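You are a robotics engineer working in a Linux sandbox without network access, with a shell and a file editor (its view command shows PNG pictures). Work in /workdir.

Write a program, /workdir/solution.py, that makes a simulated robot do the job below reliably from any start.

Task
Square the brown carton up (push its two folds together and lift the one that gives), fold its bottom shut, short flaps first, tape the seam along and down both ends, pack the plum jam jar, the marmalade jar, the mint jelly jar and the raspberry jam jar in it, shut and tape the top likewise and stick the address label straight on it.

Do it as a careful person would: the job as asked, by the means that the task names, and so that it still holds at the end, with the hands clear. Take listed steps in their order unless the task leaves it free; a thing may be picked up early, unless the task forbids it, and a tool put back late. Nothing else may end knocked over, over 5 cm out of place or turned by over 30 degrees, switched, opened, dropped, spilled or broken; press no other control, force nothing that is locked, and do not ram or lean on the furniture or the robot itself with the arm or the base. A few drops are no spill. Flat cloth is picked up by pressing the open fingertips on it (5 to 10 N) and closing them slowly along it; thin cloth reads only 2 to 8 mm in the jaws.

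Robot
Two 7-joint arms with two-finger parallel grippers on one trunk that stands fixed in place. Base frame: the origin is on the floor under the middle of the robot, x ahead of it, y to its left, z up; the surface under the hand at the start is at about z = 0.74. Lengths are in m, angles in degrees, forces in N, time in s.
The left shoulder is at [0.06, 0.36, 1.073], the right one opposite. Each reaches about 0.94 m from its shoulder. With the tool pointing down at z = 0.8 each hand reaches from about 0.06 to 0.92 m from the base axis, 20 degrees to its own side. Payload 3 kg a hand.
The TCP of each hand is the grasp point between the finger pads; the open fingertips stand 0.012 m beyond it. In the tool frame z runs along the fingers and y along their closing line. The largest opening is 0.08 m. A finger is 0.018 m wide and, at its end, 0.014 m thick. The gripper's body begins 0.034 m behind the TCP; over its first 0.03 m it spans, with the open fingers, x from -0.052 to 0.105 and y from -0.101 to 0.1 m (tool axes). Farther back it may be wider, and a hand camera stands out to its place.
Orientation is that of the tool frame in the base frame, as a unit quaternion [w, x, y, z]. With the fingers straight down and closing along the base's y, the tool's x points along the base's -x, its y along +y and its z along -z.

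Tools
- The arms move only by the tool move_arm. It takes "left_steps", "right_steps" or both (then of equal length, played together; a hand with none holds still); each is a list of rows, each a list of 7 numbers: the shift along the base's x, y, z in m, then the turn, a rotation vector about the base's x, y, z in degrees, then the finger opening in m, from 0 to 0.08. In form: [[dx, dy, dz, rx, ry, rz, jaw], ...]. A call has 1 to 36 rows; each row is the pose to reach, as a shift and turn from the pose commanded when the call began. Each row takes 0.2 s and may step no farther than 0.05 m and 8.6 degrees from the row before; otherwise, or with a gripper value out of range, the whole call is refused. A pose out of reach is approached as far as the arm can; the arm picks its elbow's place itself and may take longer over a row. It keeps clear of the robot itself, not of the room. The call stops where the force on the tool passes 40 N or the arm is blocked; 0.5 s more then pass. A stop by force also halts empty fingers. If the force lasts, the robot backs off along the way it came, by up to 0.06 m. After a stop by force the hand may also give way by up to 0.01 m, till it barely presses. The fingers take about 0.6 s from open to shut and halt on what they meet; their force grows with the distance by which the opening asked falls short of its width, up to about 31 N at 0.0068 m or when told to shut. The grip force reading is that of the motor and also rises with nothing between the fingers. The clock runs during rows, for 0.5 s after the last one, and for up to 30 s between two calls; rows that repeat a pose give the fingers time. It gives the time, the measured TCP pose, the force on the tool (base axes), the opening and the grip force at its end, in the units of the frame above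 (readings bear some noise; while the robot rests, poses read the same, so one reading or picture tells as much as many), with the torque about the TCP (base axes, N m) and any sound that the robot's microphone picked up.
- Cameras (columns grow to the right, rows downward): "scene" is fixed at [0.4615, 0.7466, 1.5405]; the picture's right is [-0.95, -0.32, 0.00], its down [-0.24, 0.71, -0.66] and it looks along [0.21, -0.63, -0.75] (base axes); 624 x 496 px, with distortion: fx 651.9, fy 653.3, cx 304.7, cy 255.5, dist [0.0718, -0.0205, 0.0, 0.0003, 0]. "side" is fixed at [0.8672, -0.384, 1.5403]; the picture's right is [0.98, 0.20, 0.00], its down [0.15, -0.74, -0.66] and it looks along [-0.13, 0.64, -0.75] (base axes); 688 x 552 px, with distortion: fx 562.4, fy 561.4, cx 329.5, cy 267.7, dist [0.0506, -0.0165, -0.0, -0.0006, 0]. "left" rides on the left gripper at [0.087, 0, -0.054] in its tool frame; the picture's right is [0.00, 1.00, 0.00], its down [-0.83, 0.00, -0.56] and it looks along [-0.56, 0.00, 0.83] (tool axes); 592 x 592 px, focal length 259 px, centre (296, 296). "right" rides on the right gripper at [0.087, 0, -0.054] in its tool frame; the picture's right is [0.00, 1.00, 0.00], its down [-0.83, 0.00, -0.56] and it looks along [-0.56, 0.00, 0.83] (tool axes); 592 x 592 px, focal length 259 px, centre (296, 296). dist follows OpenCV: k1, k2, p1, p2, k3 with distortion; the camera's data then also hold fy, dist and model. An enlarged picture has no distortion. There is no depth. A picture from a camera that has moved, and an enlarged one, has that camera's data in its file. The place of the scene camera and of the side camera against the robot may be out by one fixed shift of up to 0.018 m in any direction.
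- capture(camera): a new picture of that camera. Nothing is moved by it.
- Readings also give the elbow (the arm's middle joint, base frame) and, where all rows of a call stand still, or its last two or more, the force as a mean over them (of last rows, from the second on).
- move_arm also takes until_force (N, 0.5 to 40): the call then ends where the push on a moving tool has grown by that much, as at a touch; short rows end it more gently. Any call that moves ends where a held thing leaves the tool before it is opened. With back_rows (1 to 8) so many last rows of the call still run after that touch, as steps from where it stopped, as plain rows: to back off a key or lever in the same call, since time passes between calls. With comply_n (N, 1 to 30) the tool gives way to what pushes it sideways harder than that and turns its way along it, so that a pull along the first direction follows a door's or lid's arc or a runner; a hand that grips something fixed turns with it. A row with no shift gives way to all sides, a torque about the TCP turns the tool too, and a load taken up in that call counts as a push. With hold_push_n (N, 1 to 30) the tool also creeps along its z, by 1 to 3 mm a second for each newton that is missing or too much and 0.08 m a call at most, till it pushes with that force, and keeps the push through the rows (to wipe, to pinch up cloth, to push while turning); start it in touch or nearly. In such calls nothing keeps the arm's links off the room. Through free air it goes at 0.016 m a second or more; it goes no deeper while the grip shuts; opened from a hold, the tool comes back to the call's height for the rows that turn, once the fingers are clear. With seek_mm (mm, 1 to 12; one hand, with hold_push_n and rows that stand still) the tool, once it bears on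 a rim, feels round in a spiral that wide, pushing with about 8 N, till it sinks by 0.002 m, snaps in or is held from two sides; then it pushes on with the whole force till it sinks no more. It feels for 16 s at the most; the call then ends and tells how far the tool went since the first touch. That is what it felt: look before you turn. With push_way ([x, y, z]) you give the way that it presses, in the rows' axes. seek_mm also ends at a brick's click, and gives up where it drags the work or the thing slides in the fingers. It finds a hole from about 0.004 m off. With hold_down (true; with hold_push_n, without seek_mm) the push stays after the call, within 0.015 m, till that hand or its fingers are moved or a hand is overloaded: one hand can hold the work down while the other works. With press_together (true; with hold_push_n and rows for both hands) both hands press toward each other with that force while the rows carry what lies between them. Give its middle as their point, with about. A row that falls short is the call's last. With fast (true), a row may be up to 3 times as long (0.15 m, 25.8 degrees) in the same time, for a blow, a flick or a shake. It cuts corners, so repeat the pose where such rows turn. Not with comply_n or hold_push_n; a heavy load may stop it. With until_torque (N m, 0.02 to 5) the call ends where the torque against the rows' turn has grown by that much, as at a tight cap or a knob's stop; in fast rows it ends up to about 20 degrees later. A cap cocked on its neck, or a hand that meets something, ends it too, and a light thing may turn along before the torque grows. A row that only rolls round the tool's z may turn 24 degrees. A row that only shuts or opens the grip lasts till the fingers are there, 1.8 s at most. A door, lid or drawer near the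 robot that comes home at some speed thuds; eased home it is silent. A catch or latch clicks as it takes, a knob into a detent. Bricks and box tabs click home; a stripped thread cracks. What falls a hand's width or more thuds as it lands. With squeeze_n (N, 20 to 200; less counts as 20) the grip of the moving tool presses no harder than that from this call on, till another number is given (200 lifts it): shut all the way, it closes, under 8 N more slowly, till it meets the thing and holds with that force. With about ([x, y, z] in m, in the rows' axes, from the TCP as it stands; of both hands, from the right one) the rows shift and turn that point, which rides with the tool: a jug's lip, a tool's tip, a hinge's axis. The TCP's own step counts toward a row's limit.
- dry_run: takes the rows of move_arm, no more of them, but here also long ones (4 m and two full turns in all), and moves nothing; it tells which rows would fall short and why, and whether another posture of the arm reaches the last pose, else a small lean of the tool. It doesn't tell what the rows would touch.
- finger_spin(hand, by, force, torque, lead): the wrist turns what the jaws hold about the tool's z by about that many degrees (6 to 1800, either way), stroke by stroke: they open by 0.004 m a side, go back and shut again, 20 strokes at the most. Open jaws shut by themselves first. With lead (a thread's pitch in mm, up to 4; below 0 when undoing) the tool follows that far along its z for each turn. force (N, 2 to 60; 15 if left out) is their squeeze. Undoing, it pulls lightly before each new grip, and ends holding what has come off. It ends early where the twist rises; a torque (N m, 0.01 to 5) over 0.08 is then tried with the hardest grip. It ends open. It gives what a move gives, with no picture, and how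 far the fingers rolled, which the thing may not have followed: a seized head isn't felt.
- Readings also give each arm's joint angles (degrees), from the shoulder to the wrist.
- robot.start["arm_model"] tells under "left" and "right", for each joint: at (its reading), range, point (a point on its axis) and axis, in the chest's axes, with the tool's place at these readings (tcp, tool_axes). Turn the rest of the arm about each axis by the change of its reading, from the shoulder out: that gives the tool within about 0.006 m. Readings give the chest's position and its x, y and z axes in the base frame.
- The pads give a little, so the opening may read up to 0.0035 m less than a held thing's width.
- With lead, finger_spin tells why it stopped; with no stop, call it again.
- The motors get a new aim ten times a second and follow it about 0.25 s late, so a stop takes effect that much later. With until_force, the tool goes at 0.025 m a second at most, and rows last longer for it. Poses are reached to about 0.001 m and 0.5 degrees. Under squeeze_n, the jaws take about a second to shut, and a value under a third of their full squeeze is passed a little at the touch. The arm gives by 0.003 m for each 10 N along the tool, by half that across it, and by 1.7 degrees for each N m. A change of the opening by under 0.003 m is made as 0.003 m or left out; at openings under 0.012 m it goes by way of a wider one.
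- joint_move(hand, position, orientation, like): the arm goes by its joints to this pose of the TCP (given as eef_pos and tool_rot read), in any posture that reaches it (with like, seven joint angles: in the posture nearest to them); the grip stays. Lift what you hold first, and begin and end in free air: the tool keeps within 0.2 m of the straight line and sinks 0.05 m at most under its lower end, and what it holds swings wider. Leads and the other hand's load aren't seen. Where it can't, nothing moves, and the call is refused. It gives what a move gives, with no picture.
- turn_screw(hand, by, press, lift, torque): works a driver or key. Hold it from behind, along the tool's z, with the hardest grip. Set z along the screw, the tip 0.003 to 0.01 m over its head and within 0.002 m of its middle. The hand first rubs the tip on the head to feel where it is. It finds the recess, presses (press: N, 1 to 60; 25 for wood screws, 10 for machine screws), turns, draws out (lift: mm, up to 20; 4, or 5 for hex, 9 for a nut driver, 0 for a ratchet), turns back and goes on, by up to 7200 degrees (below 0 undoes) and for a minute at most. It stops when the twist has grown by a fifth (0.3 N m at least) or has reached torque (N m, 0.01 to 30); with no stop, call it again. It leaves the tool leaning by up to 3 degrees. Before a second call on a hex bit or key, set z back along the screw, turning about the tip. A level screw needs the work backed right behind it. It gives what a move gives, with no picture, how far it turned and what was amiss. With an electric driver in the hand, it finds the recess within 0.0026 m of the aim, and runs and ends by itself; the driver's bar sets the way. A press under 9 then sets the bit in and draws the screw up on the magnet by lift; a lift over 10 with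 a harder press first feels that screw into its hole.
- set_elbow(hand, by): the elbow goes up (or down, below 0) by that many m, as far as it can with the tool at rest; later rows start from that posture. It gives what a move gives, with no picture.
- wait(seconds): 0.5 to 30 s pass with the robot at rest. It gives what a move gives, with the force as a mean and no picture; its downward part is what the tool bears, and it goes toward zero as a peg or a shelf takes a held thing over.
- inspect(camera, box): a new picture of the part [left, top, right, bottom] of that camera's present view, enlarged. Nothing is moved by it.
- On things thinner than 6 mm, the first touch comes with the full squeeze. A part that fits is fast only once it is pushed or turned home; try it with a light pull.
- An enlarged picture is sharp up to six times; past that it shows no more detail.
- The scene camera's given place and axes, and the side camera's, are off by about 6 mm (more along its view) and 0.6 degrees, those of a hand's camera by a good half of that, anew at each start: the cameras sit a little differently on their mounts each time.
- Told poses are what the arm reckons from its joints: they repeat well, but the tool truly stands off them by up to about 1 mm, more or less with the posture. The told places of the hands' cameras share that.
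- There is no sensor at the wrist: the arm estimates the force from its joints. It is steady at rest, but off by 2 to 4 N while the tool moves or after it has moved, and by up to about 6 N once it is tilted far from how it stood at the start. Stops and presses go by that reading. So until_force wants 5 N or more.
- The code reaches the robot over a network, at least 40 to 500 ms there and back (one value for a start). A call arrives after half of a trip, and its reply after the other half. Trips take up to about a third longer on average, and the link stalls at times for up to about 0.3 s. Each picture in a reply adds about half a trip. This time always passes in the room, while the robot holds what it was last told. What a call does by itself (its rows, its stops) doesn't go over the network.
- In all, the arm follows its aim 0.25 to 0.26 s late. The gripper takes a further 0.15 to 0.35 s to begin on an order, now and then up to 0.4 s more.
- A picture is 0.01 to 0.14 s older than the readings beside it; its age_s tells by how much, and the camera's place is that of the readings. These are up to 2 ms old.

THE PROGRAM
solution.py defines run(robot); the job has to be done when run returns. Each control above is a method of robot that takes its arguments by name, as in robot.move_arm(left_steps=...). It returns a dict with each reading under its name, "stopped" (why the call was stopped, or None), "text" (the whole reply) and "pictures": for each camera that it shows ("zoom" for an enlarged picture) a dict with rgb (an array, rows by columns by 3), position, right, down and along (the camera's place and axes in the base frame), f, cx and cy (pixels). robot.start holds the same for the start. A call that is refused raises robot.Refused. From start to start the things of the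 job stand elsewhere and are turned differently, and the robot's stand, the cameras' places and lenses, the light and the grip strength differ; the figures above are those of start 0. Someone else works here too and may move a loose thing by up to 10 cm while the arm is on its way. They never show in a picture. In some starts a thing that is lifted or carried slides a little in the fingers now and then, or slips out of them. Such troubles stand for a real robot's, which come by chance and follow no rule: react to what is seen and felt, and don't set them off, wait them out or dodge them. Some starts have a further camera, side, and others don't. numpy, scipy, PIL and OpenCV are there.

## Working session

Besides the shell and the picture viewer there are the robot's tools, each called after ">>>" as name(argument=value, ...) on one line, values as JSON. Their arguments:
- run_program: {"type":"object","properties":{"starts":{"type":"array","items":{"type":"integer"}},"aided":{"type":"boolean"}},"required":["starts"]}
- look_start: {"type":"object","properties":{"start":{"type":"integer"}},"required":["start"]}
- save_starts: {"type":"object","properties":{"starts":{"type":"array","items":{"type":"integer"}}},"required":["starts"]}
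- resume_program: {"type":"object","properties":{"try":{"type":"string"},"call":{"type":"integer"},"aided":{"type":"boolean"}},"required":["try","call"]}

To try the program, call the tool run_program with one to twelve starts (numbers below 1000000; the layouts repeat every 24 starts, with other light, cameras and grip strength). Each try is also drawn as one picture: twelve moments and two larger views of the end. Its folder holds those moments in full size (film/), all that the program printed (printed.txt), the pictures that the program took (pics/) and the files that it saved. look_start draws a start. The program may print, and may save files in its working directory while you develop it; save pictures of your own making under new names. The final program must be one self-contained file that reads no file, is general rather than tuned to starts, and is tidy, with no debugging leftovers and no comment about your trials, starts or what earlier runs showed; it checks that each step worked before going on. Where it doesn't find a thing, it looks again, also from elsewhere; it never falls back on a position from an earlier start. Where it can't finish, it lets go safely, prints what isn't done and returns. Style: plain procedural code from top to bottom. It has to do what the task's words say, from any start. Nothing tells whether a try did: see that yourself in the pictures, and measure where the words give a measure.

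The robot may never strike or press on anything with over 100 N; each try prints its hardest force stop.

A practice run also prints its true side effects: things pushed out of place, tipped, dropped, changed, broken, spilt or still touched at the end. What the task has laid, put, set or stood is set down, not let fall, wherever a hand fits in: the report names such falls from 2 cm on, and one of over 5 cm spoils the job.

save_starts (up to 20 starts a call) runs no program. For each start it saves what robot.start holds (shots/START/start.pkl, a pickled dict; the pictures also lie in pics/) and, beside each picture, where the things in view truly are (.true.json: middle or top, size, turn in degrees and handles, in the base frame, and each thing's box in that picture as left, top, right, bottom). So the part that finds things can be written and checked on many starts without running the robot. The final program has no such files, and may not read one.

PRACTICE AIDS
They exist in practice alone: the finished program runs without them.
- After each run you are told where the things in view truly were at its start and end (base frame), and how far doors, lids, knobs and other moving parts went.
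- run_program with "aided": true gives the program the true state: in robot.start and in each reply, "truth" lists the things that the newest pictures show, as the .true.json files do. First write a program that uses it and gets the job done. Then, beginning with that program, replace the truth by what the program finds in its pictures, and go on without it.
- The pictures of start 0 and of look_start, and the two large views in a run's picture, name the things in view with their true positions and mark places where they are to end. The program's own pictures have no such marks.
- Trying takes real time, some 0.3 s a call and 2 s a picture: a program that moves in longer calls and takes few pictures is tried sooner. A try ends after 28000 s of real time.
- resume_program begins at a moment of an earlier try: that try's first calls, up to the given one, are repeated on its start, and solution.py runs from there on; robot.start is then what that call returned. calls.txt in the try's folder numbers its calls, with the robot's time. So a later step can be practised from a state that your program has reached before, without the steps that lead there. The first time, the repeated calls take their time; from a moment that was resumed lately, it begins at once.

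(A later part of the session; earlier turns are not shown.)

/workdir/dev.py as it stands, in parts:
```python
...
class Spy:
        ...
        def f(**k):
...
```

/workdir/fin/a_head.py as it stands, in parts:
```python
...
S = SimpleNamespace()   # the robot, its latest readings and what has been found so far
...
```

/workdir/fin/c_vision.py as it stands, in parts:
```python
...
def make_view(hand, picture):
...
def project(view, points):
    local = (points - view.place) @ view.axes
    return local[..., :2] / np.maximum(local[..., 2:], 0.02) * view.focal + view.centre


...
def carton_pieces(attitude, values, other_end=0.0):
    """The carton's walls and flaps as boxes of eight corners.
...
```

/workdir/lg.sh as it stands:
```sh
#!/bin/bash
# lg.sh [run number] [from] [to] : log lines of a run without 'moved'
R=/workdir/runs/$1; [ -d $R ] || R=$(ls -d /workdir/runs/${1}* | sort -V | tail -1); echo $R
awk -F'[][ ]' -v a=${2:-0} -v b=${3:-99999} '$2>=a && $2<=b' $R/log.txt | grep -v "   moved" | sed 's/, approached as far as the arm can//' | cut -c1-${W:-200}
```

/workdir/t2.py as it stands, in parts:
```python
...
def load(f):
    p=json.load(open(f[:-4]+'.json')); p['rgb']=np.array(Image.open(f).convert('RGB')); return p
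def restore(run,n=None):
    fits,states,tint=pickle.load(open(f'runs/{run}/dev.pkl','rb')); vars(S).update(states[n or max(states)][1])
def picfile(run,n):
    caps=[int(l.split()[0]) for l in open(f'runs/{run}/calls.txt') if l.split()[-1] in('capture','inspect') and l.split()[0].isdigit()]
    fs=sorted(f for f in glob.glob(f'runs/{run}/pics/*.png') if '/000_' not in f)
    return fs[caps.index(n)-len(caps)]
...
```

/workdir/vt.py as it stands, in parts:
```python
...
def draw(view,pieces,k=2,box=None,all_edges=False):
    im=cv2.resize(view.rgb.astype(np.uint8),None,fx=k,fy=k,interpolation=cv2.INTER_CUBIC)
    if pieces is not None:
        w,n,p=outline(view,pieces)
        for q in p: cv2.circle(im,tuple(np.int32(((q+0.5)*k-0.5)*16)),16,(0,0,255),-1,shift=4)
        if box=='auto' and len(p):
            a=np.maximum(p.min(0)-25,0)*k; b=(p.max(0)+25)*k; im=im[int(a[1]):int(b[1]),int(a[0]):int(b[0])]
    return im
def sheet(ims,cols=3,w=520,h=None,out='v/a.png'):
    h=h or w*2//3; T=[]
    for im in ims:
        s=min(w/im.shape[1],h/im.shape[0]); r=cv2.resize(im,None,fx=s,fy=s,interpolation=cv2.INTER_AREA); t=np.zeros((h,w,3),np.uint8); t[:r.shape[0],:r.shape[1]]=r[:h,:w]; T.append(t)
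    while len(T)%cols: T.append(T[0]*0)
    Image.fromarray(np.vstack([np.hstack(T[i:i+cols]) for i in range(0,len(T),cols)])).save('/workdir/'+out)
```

```bash
cd /workdir && for r in 086_start1 086_start10 086_start11 086_start13 074_start0 074_start6; do echo "## $r"; grep -n -B3 -A14 "left the tool" runs/$r/log.txt | grep -E "left the tool|moved (red|.*jar)" | cut -c1-150; done; python3 - <<'E'
from t2 import *
ims=[]
for run in ('086_start10','074_start6'):
    fs=sorted(glob.glob(f'runs/{run}/pics/*_right.png'))
    ims+= [load(f)['rgb'][:372] for f in (fs[-4],fs[-3],fs[-2])]
sheet(ims,3,592,372)
E
```

```text
## 086_start1
123:[134 319s] tape_far_end:1064 r[ 0.703 -0.27   0.853] F[ 0 -1  0] w0.0000 g15 stopped in row 5 (right hand): the held thing left the tool; the comm
140-[152 360s]    moved red tape gun [0.734, -0.262, 0.769] 9.0 -> [0.717, -0.265, 0.769] 2.0 0
141:[152 360s] tape_far_end:1064 r[ 0.693 -0.262  0.886] F[ 0 -1  2] w0.0000 g15 stopped in row 7 (right hand): the held thing left the tool; the comm
## 086_start10
126:[136 342s] tape_far_end:1064 r[0.779 0.038 0.961] F[-2  0  0] w0.0000 g18 stopped in row 23 (right hand): the held thing left the tool; the comman
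## 086_start11
319:[322 724s] tape_far_end:1064 r[ 0.742 -0.282  0.932] F[ 0  0 -1] w0.0000 g17 stopped in row 11 (right hand): the held thing left the tool; the com
323-[326 732s]    moved red tape gun [0.855, -0.3, 0.769] 19.0 -> [0.779, -0.246, 0.769] -9.0 0
## 086_start13
208-[214 473s]    moved plum jam jar [0.592, 0.282, 0.774] -108.0 -> [0.577, 0.27, 0.773] -115.0 0
209:[214 473s] lower_jar_in:1285 l[0.592 0.283 0.946] F[ 0  0 -1] w0.0000 g30 stopped in row 6 (left hand): the held thing left the tool; the commande
## 074_start0
120:[129 297s] tape_far_end:1065 r[ 0.651 -0.229  0.964] F[ 2  1 -2] w0.0000 g24 stopped in row 17 (right hand): the held thing left the tool; the com
125-[133 306s]    moved red tape gun [0.801, -0.313, 0.769] -10.0 -> [0.623, -0.187, 0.769] -73.0 0
## 074_start6
314:[315 793s] tape_far_end:1065 r[ 0.687 -0.253  0.92 ] F[2 0 0] w0.0000 g24 stopped in row 9 (right hand): the held thing left the tool; the command
316-[317 798s]    moved red tape gun [0.76, -0.246, 0.769] 3.0 -> [0.694, -0.286, 0.786] -37.0 90
```

View /workdir/v/a.png

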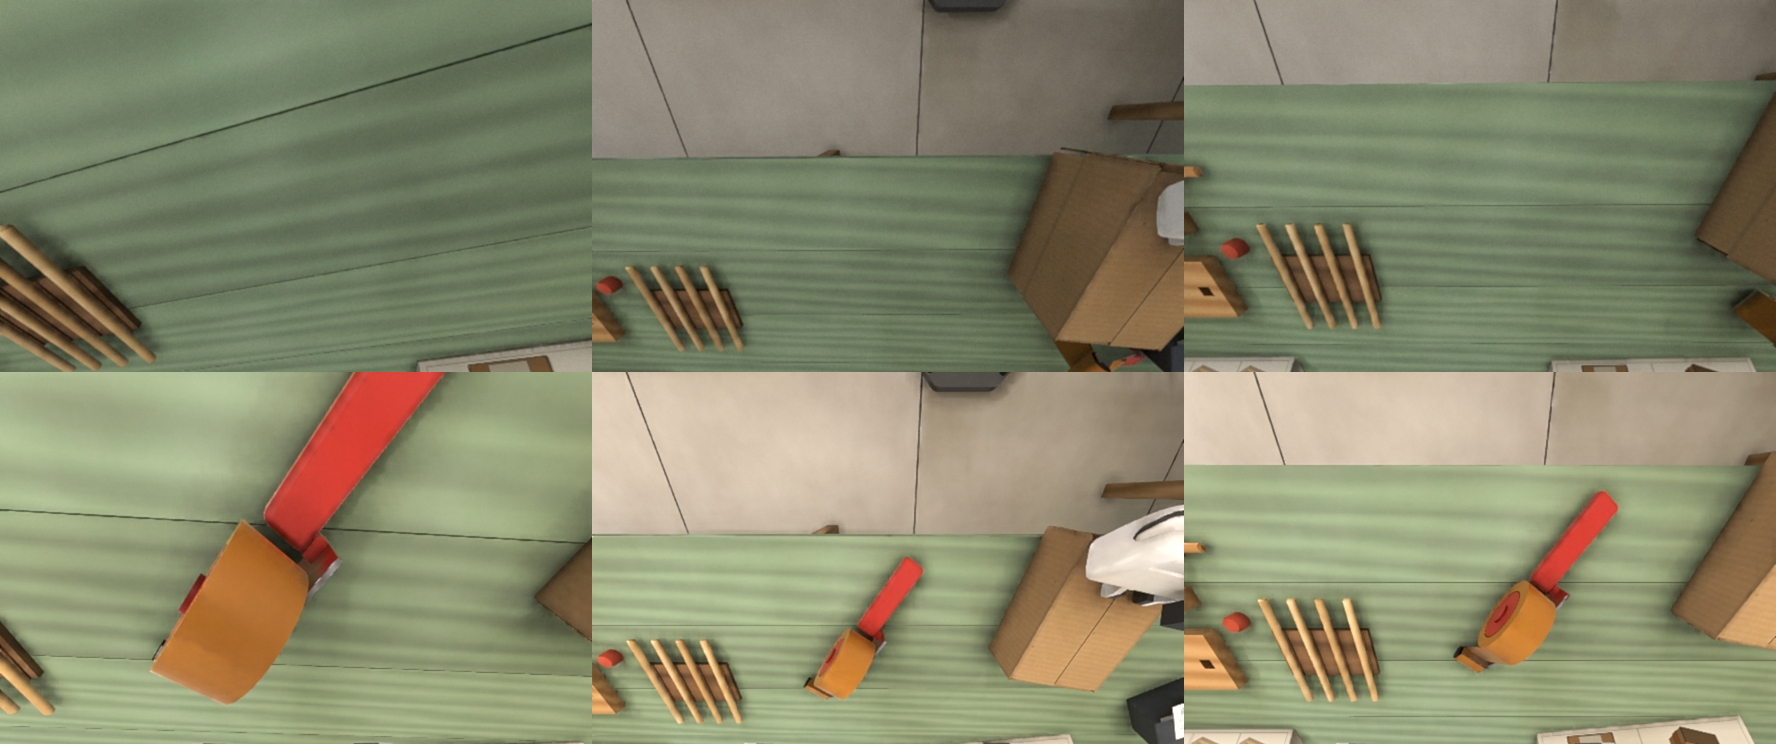

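```bash
cd /workdir && ls runs/086_start10 runs/086_start10/film; grep -h "red tape gun" runs/086_start10/log.txt | tail -3; python3 - <<'E'
from t2 import *
fs=sorted(glob.glob('runs/086_start10/film/*'))
print([Image.open(f).size for f in fs[-3:]])
fits,states,tint=pickle.load(open('runs/086_start10/dev.pkl','rb'))
print([f['truth'].get('red tape gun') for f in fits[-2:]])
ims=[np.array(Image.open(f).convert('RGB')) for f in fs[-2:]]+[load(picfile('086_start10',n))['rgb'][:372] for n in fits[-1]['pics']]
sheet(ims,2,760,560)
E
```

```text
runs/086_start10:
calls.txt
dev.pkl
film
film.png
log.txt
pics
printed.txt
solution.py

runs/086_start10/film:
00_0s.png
01_25s.png
02_52s.png
03_79s.png
04_111s.png
05_145s.png
06_192s.png
07_247s.png
08_315s.png
09_415s.png
10_517s.png
11_617s.png
[(640, 400), (640, 400), (640, 400)]
[None, None]
```

View /workdir/v/a.png

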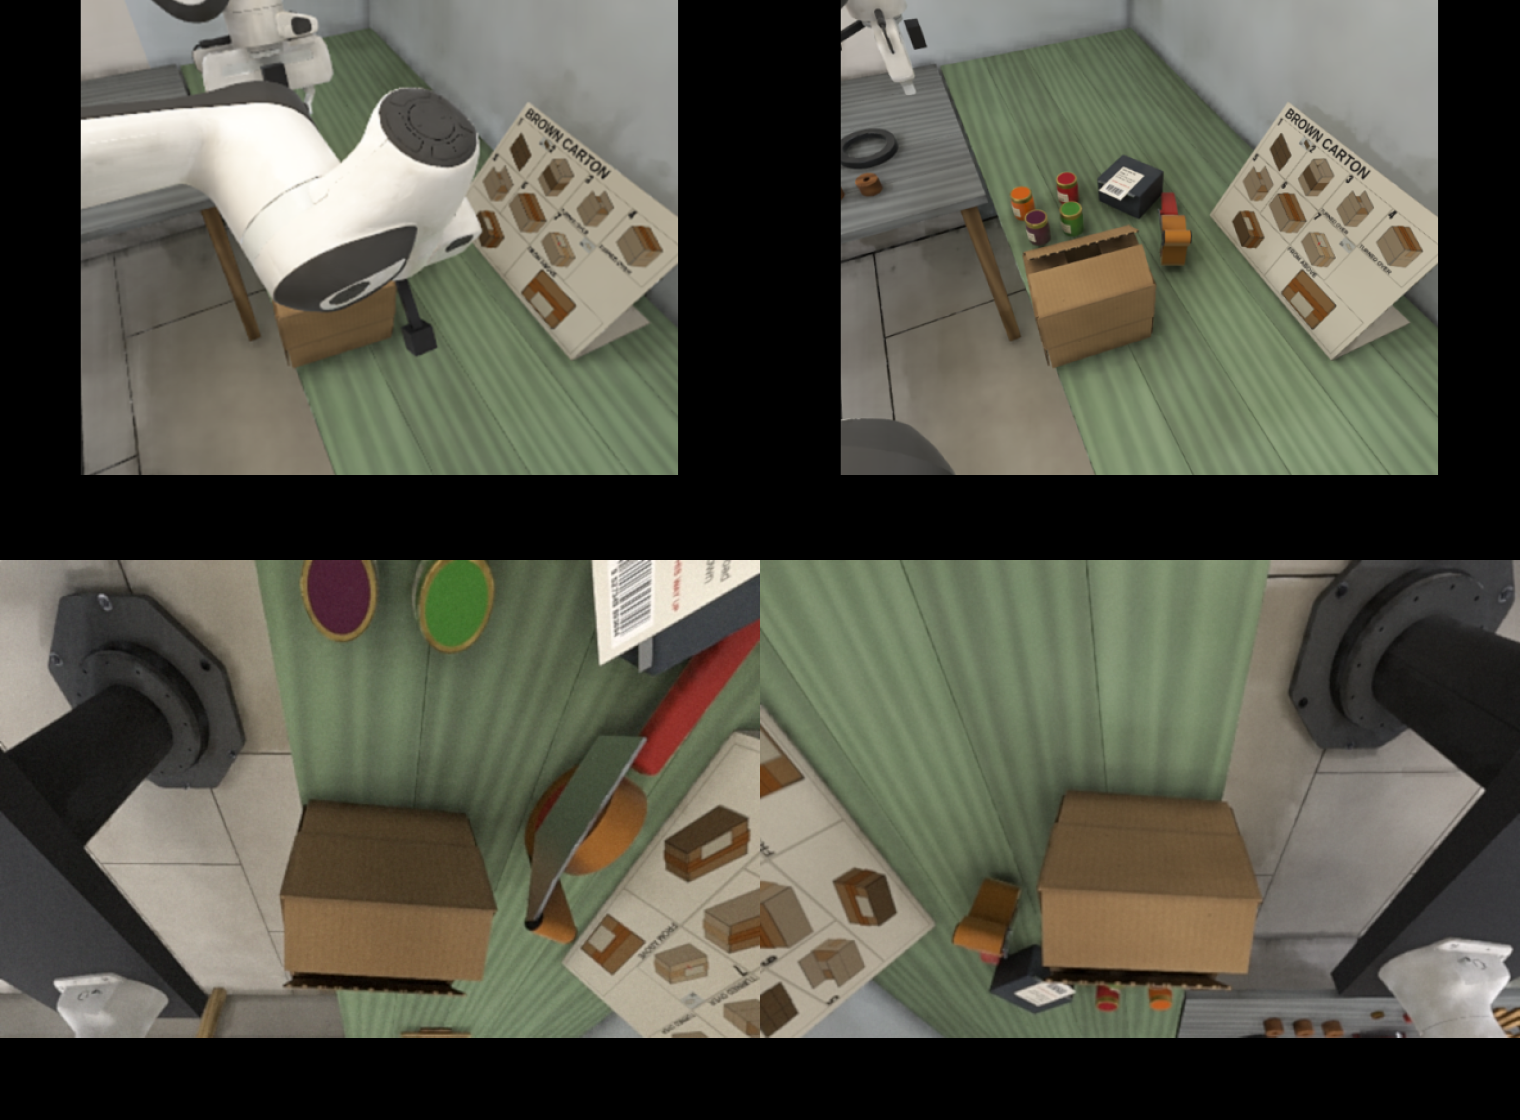

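```bash
cd /workdir
W=210 ./lg.sh 086_start12 318 328; W=150 ./lg.sh 086_start1 0 34 | grep FIT; python3 - <<'E'
from t2 import *
run='086_start1'; fits,states,tint=pickle.load(open(f'runs/{run}/dev.pkl','rb')); restore(run); ims=[]
for f in (fits[0],fits[3]):
    S.attitude,S.other_end,S.mount,S.table=f['attitude'],f['other'],f['mount'],f['table']
    for h,n in zip(f['hands'],f['pics']):
        v=make_view(h,load(picfile(run,n))); P=carton_pieces(S.attitude,f['fit'],0); ims.append(draw(v,P,2,'auto'))
        px=project(v,P[3].mean(0)).astype(int); print(v.colours[px[1],px[0]], v.colours[200,20])
sheet(ims,2,700,480)
E
```

```text
/workdir/runs/086_start12
[318 712s] GUN [ 0.866 -0.246  1.588] [32.   9.3] 2.0
[319 712s] grip_gun:995 r[ 0.794 -0.275  0.77 ] F[-1  0 -2] w0.0500
[320 715s] grip_gun:996 r[ 0.794 -0.276  0.77 ] F[-3 -1  6] w0.0220 g40
[321 717s] tape_far_end:1064 r[0.769 0.018 0.961] F[-2  2 -3] w0.0220 g40
[323 724s] tape_far_end:1067 r[0.773 0.019 1.044] F[-1  1 -3] w0.0220 g40 heard: rip
[325 728s] tape_far_end:1072 r[0.763 0.02  1.035] F[0 1 7] w0.0220 g40 heard: rip
[326 730s] lay_tape:1109 r[0.668 0.033 1.035] F[ 2  0 20] w0.0220 g40 heard: rip, rip
[327 732s] lay_tape:1110 l[0.64  0.092 0.855] F[-1  0  3] w0.0600 stops so far: 1, the hardest at 40 N stopped in row 21 (left hand): the force on the tool passed its limit at 40 N (the readings are from after 
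[328 738s] lay_gun_aside:1033 r[0.672 0.032 1.059] F[-1  0 -3] w0.0220 g40 stops so far: 1, the hardest at 40 N
[8 14s] FIT lying [0.716 0.096] [-15.   4.   0.   3.  10.  -2.] 0.58 T[0.721 0.101 0.742] y-106.0 t0 in[0.68, 0.113, 0.813] bbf=0 btf=0 bw=178 fbf=0 l
[12 17s] FIT lying [0.717 0.096] [-15.   5.   0.   2.  10.  -3.] 0.57 T[0.721 0.101 0.742] y-106.0 t0 in[0.68, 0.113, 0.813] btf=0 bw=178 fbf=0 lbf=0 
[16 21s] FIT lying [0.717 0.096] [-15.   5.   1.   2.  11.  -2.] 0.65 T[0.721 0.101 0.742] y-106.0 t0 in[0.68, 0.113, 0.813] lbf=0 rw=2
[25 42s] FIT lying [0.605 0.067] [-3.  5. -2. -2. 13.  1.] 0.61 T[0.612 0.072 0.742] y-94.0 t0 in[0.57, 0.075, 0.813] btf=0 bw=178 lbf=0 ltf=0 lw=2 rb
[32 52s] FIT lying [0.605 0.067] [-3.  5. -2. -3. 14.  2.] 0.64 T[0.612 0.072 0.742] y-94.0 t0 in[0.57, 0.075, 0.813] btf=0 bw=178 lbf=0 ltf=0 lw=2 rb
[ 0.1896 -0.3395 -0.0526] [ 0.0069  0.0133 -1.43  ]
[ 0.2147 -0.3348 -0.0405] [ 0.0195 -0.094   0.4002]
[ 0.1873 -0.327  -0.047 ] [ 0.0127  0.0133 -1.5133]
[ 0.2105 -0.3313  0.    ] [ 0.2413 -0.4234 -0.2779]
```

View /workdir/v/a.png

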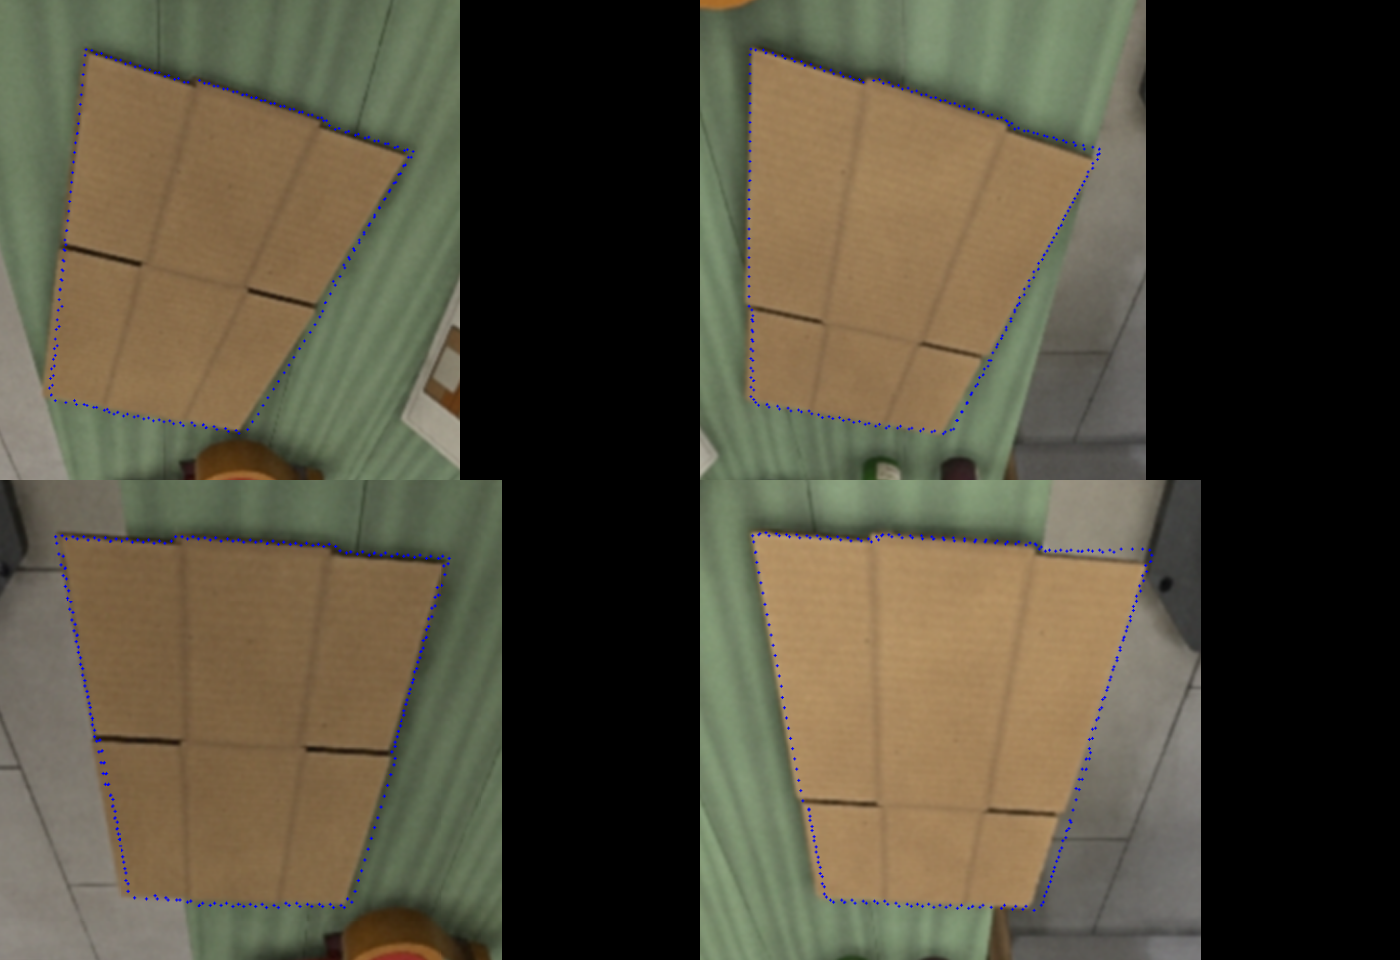

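```bash
cd /workdir && wc -l fin/*.py && cat fin/a_head.py fin/b_motion.py
```

```text
   88 fin/a_head.py
  164 fin/b_motion.py
  240 fin/c_vision.py
  163 fin/d_find.py
  734 fin/e_steps.py
   78 fin/f_run.py
 1467 total
"""Square up, shut, tape, pack and label the brown carton with two arms and their hand cameras."""
from types import SimpleNamespace

import cv2
import numpy as np
from scipy.spatial.transform import Rotation

HANDS = ("left", "right")
SIDE = {"left": 1, "right": -1}
JARS = ("plum jam jar", "marmalade jar", "mint jelly jar", "raspberry jam jar")

# Sizes of the things, in m.
LONG, SHORT, CARD = 0.200, 0.140, 0.003     # the carton's inner length and width, the card's thickness
WALL, FLAP = 0.096, 0.071                   # the walls' height, the flaps' length
INSET, FLAP_GAP = 0.0035, 0.003             # set-back of the short flaps' creases and of all flaps' sides
CARTON_FLOOR = 0.0075                       # the height of the shut bottom's inner face
FLAT_ANGLE = 2.7                            # degrees between the walls of the flat carton
JAR_RADIUS, JAR_HEIGHT, LID_SPOT = 0.026, 0.067, 0.021
LABEL_LENGTH, LABEL_WIDTH, FEEDER_HEIGHT = 0.100, 0.060, 0.075

# The tape gun as it lies, from the middle of its roll: x toward the roller, z from the table.
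ROLL_RADIUS, HUB_RADIUS, ROLL_TOP = 0.053, 0.036, 0.058
HANDLE_ENDS, HANDLE_SIDES, HANDLE_TOP = (-0.186, -0.062), (-0.0375, -0.017), 0.045
GUN_GRIP, ROLLER = (-0.0725, -0.027, 0.029), (0.107, -0.061, 0.029)
GUN_TILT = -18      # the hand's lean on the handle at which the tail bears on the camera, so that the gun cannot droop

# Colours under white light: the ranges of log(R/G), of log(B/G) and of log brightness against the picture's, and a tolerance.
ANY = (-9, 9)
COLOURS = {
    "card": ((0.19, 0.19), (-0.33, -0.33), ANY, 0.105),
    "table": ((-0.14, -0.14), (-0.23, -0.23), ANY, 0.105),
    "gold": ((0.10, 0.16), (-0.52, -0.44), ANY, 0.17),
    "red": ((0.95, 1.05), (-0.12, -0.12), ANY, 0.27),
    "roll": ((0.35, 0.38), (-0.75, -0.58), ANY, 0.16),
    "paper": ((0.0, 0.0), (-0.04, -0.04), (0.1, 9), 0.105),
    "feeder": ((-0.04, -0.04), (0.06, 0.06), (-9, -0.45), 0.15),
    "plum jam jar": ((0.53, 0.66), (0.23, 0.36), ANY, 0.22),
    "marmalade jar": ((0.61, 0.69), (-1.3, -0.78), ANY, 0.18),
    "mint jelly jar": ((-0.52, -0.47), (-0.82, -0.74), ANY, 0.24),
    "raspberry jam jar": ((1.05, 1.28), (0.04, 0.15), ANY, 0.25),
}

S = SimpleNamespace()   # the robot, its latest readings and what has been found so far


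class Failed(Exception):
    """A step could not be done."""


# ---------------------------------------------------------------- geometry

def vec(*values):
    return np.array(values, float)


def unit(v):
    return v / np.linalg.norm(v)


def sin(degrees):
    return np.sin(np.radians(degrees))


def cos(degrees):
    return np.cos(np.radians(degrees))


def rot_x(a):
    return np.array([[1, 0, 0], [0, cos(a), -sin(a)], [0, sin(a), cos(a)]])


def rot_y(a):
    return np.array([[cos(a), 0, sin(a)], [0, 1, 0], [-sin(a), 0, cos(a)]])


def rot_z(a):
    return np.array([[cos(a), -sin(a), 0], [sin(a), cos(a), 0], [0, 0, 1]])


def tool_axes(fingers, camera):
    """The tool's orientation from the way its fingers point and the side its camera is on."""
    return np.column_stack([camera, np.cross(fingers, camera), fingers])


X, Y, Z = np.eye(3)
DOWN = tool_axes(-Z, -X)


# ---------------------------------------------------------------- moving the arms
# A pose is (position, orientation, opening); a part that is None or left out stays as it is.
# A fourth part gives the length of the steps by which it is approached.

# Arm postures, as joint angles, for a hand that points down with its camera toward the robot, outward or away.
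CAMERA_NEAR = (5, 0, 5, 118, 0, 62, 10)
CAMERA_OUT = (5, 10, 8, 105, 15, 62, -85)
CAMERA_FAR = (20, 25, 10, 100, 0, 50, -140)


def position(hand):
    return np.array(S.reading[hand + "_eef_pos"])


def orientation(hand):
    return Rotation.from_quat(np.roll(S.reading[hand + "_tool_rot"], -1)).as_matrix()


def opening(hand):
    return S.reading[hand + "_width"]


def reset_aim(hand):
    """The arm drops its commanded pose for the measured one after a stop; keep in step with it."""
    S.aim[hand] = (position(hand), orientation(hand), S.aim[hand][2])


def turn_between(a, b):
    return Rotation.from_matrix(b @ a.T).as_rotvec(degrees=True)


def rows_through(targets, step, turn):
    """Per hand, the poses in small steps along straight lines through its targets; the hands keep in time."""
    rows = {hand: [S.aim[hand]] for hand in targets}
    for k in range(max(map(len, targets.values()))):
        legs = {}
        for hand, poses in targets.items():
            old, new = rows[hand][-1], (*poses[min(k, len(poses) - 1)], None, None, None)
            point, axes, jaws, pace = (was if wanted is None else wanted for was, wanted in zip((*old, step), new))
            legs[hand] = (old, point - old[0], turn_between(old[1], axes), jaws, pace)
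        count = int(np.ceil(max(max(np.linalg.norm(shift) / pace, np.linalg.norm(spin) / turn, 1) - 1e-9
                                for _, shift, spin, _, pace in legs.values())))
        for hand, (old, shift, spin, jaws, _) in legs.items():
            for share in np.arange(1, count + 1) / count:
                spun = Rotation.from_rotvec(share * spin, degrees=True).as_matrix()
                rows[hand].append((old[0] + share * shift, spun @ old[1], jaws))
    return {hand: poses[1:] for hand, poses in rows.items()}


def move(left=None, right=None, step=0.045, turn=8, hold=0, exact=True, **options):
    """Take one or both hands to a pose, or through a list of poses; gives the reply.

    step and turn: the most per row. hold: rows to stand still at the end. exact: falling short is a failure.
    """
    targets = {hand: poses if isinstance(poses, list) else [poses]
               for hand, poses in zip(HANDS, (left, right)) if poses is not None}
    rows = {hand: poses + poses[-1:] * hold for hand, poses in rows_through(targets, step, turn).items()}
    while any(rows.values()):
        steps = {hand + "_steps": [[*map(float, p - S.aim[hand][0]), *map(float, turn_between(S.aim[hand][1], r)), float(j)]
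                                   for p, r, j in poses[:36]] for hand, poses in rows.items()}
        S.reading = S.robot.move_arm(**steps, **options)
        for hand, poses in rows.items():
            S.aim[hand], rows[hand] = poses[:36][-1], poses[36:]
        if S.reading["stopped"]:
            for hand in HANDS:
                reset_aim(hand)
            if "until_force" in options and "as was asked" in S.reading["stopped"]:
                break
            if "left the tool" in S.reading["stopped"]:
                S.holding = None
            raise Failed(S.reading["stopped"])
        for hand in rows:
            if hand + " hand out of reach" in S.reading["text"]:
                short = np.linalg.norm(position(hand) - S.aim[hand][0])
                reset_aim(hand)
                if exact and short > 0.015:
                    raise Failed(f"the {hand} hand cannot reach its pose")
    return S.reading


def move_hand(hand, poses, **options):
    return move(**{hand: poses}, **options)


def move_both(poses_of, **options):
    """poses_of(side) gives the poses of the left (1) and of the right (-1) hand."""
    return move(poses_of(1), poses_of(-1), **options)


def set_jaws(hand, width):
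    move_hand(hand, (None, None, width), hold=2)


def shifted(hand, *shift):
    return (S.aim[hand][0] + vec(*shift),)


def above(pose, height):
    return (pose[0] + height * Z, *pose[1:])


def slowly(pose, step=0.01):
    return (*pose, None, None)[:3] + (step,)


def wait(seconds):
    S.reading = S.robot.wait(seconds=seconds)


def swing(hand, pose, posture):
    """Go through free air to a pose by the joints, ending near the given posture."""
    quaternion = np.roll(Rotation.from_matrix(pose[1]).as_quat(), 1)
    try:
        S.reading = S.robot.joint_move(hand=hand, position=pose[0].tolist(), orientation=quaternion.tolist(),
                                       like=list(posture))
    except S.robot.Refused as refusal:
        raise Failed(f"the {hand} arm cannot change its posture: {refusal}") from None
    reset_aim(hand)
    if S.reading["stopped"]:
        raise Failed(S.reading["stopped"])


def travel(poses, posture):
    """Take hands that are in free air to their poses: straight if they are near the posture, else by the joints."""
    for hand, pose in poses.items():
        off = np.abs(np.array(S.reading[hand + "_joint angles"]) - posture)
        if off[:6].max() > 45 or off[6] > 130:
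            swing(hand, pose, posture)
    move(**poses, hold=1, exact=False)


def withdraw(*hands):
    """Lift hands straight up, then out to their own side, clear above everything on the table."""
    lifted, aside = {}, {}
    for hand in hands:
        x, y, z = S.aim[hand][0]
        top = max(z, S.table + 0.36)
        lifted[hand] = (vec(x, y, min(top, z + 0.14)),)
        aside[hand] = (vec(min(x, S.edge + 0.11), SIDE[hand] * max(SIDE[hand] * y, 0.2), top),)
    for poses in (lifted, aside):
        if any(np.linalg.norm(poses[hand][0] - S.aim[hand][0]) > 0.02 for hand in hands):
            move(**poses, exact=False)


def park(*hands):
    withdraw(*hands)
    travel({hand: (vec(S.edge - 0.08, SIDE[hand] * 0.46, S.table + 0.36), DOWN, 0.08) for hand in hands}, CAMERA_NEAR)


def by_tip(point, axes, jaws, edge=0):
    """The pose that puts the fingertips at a point: their middle (0), their camera-side edge (1) or the other edge (-1)."""
    return point - axes @ vec(0.009 * edge, 0, 0.012), axes, jaws


def sideways(side, lean):
    """Pointing down, the camera to the left (1) or right (-1), leaning that way by some degrees."""
    return rot_x(-side * lean) @ rot_z(-side * 90) @ DOWN


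def endways(end, lean):
    """Pointing down, the camera away from the robot (1) or toward it (-1), leaning that way by some degrees."""
    return rot_y(end * lean) @ rot_z(90 + 90 * end) @ DOWN
```

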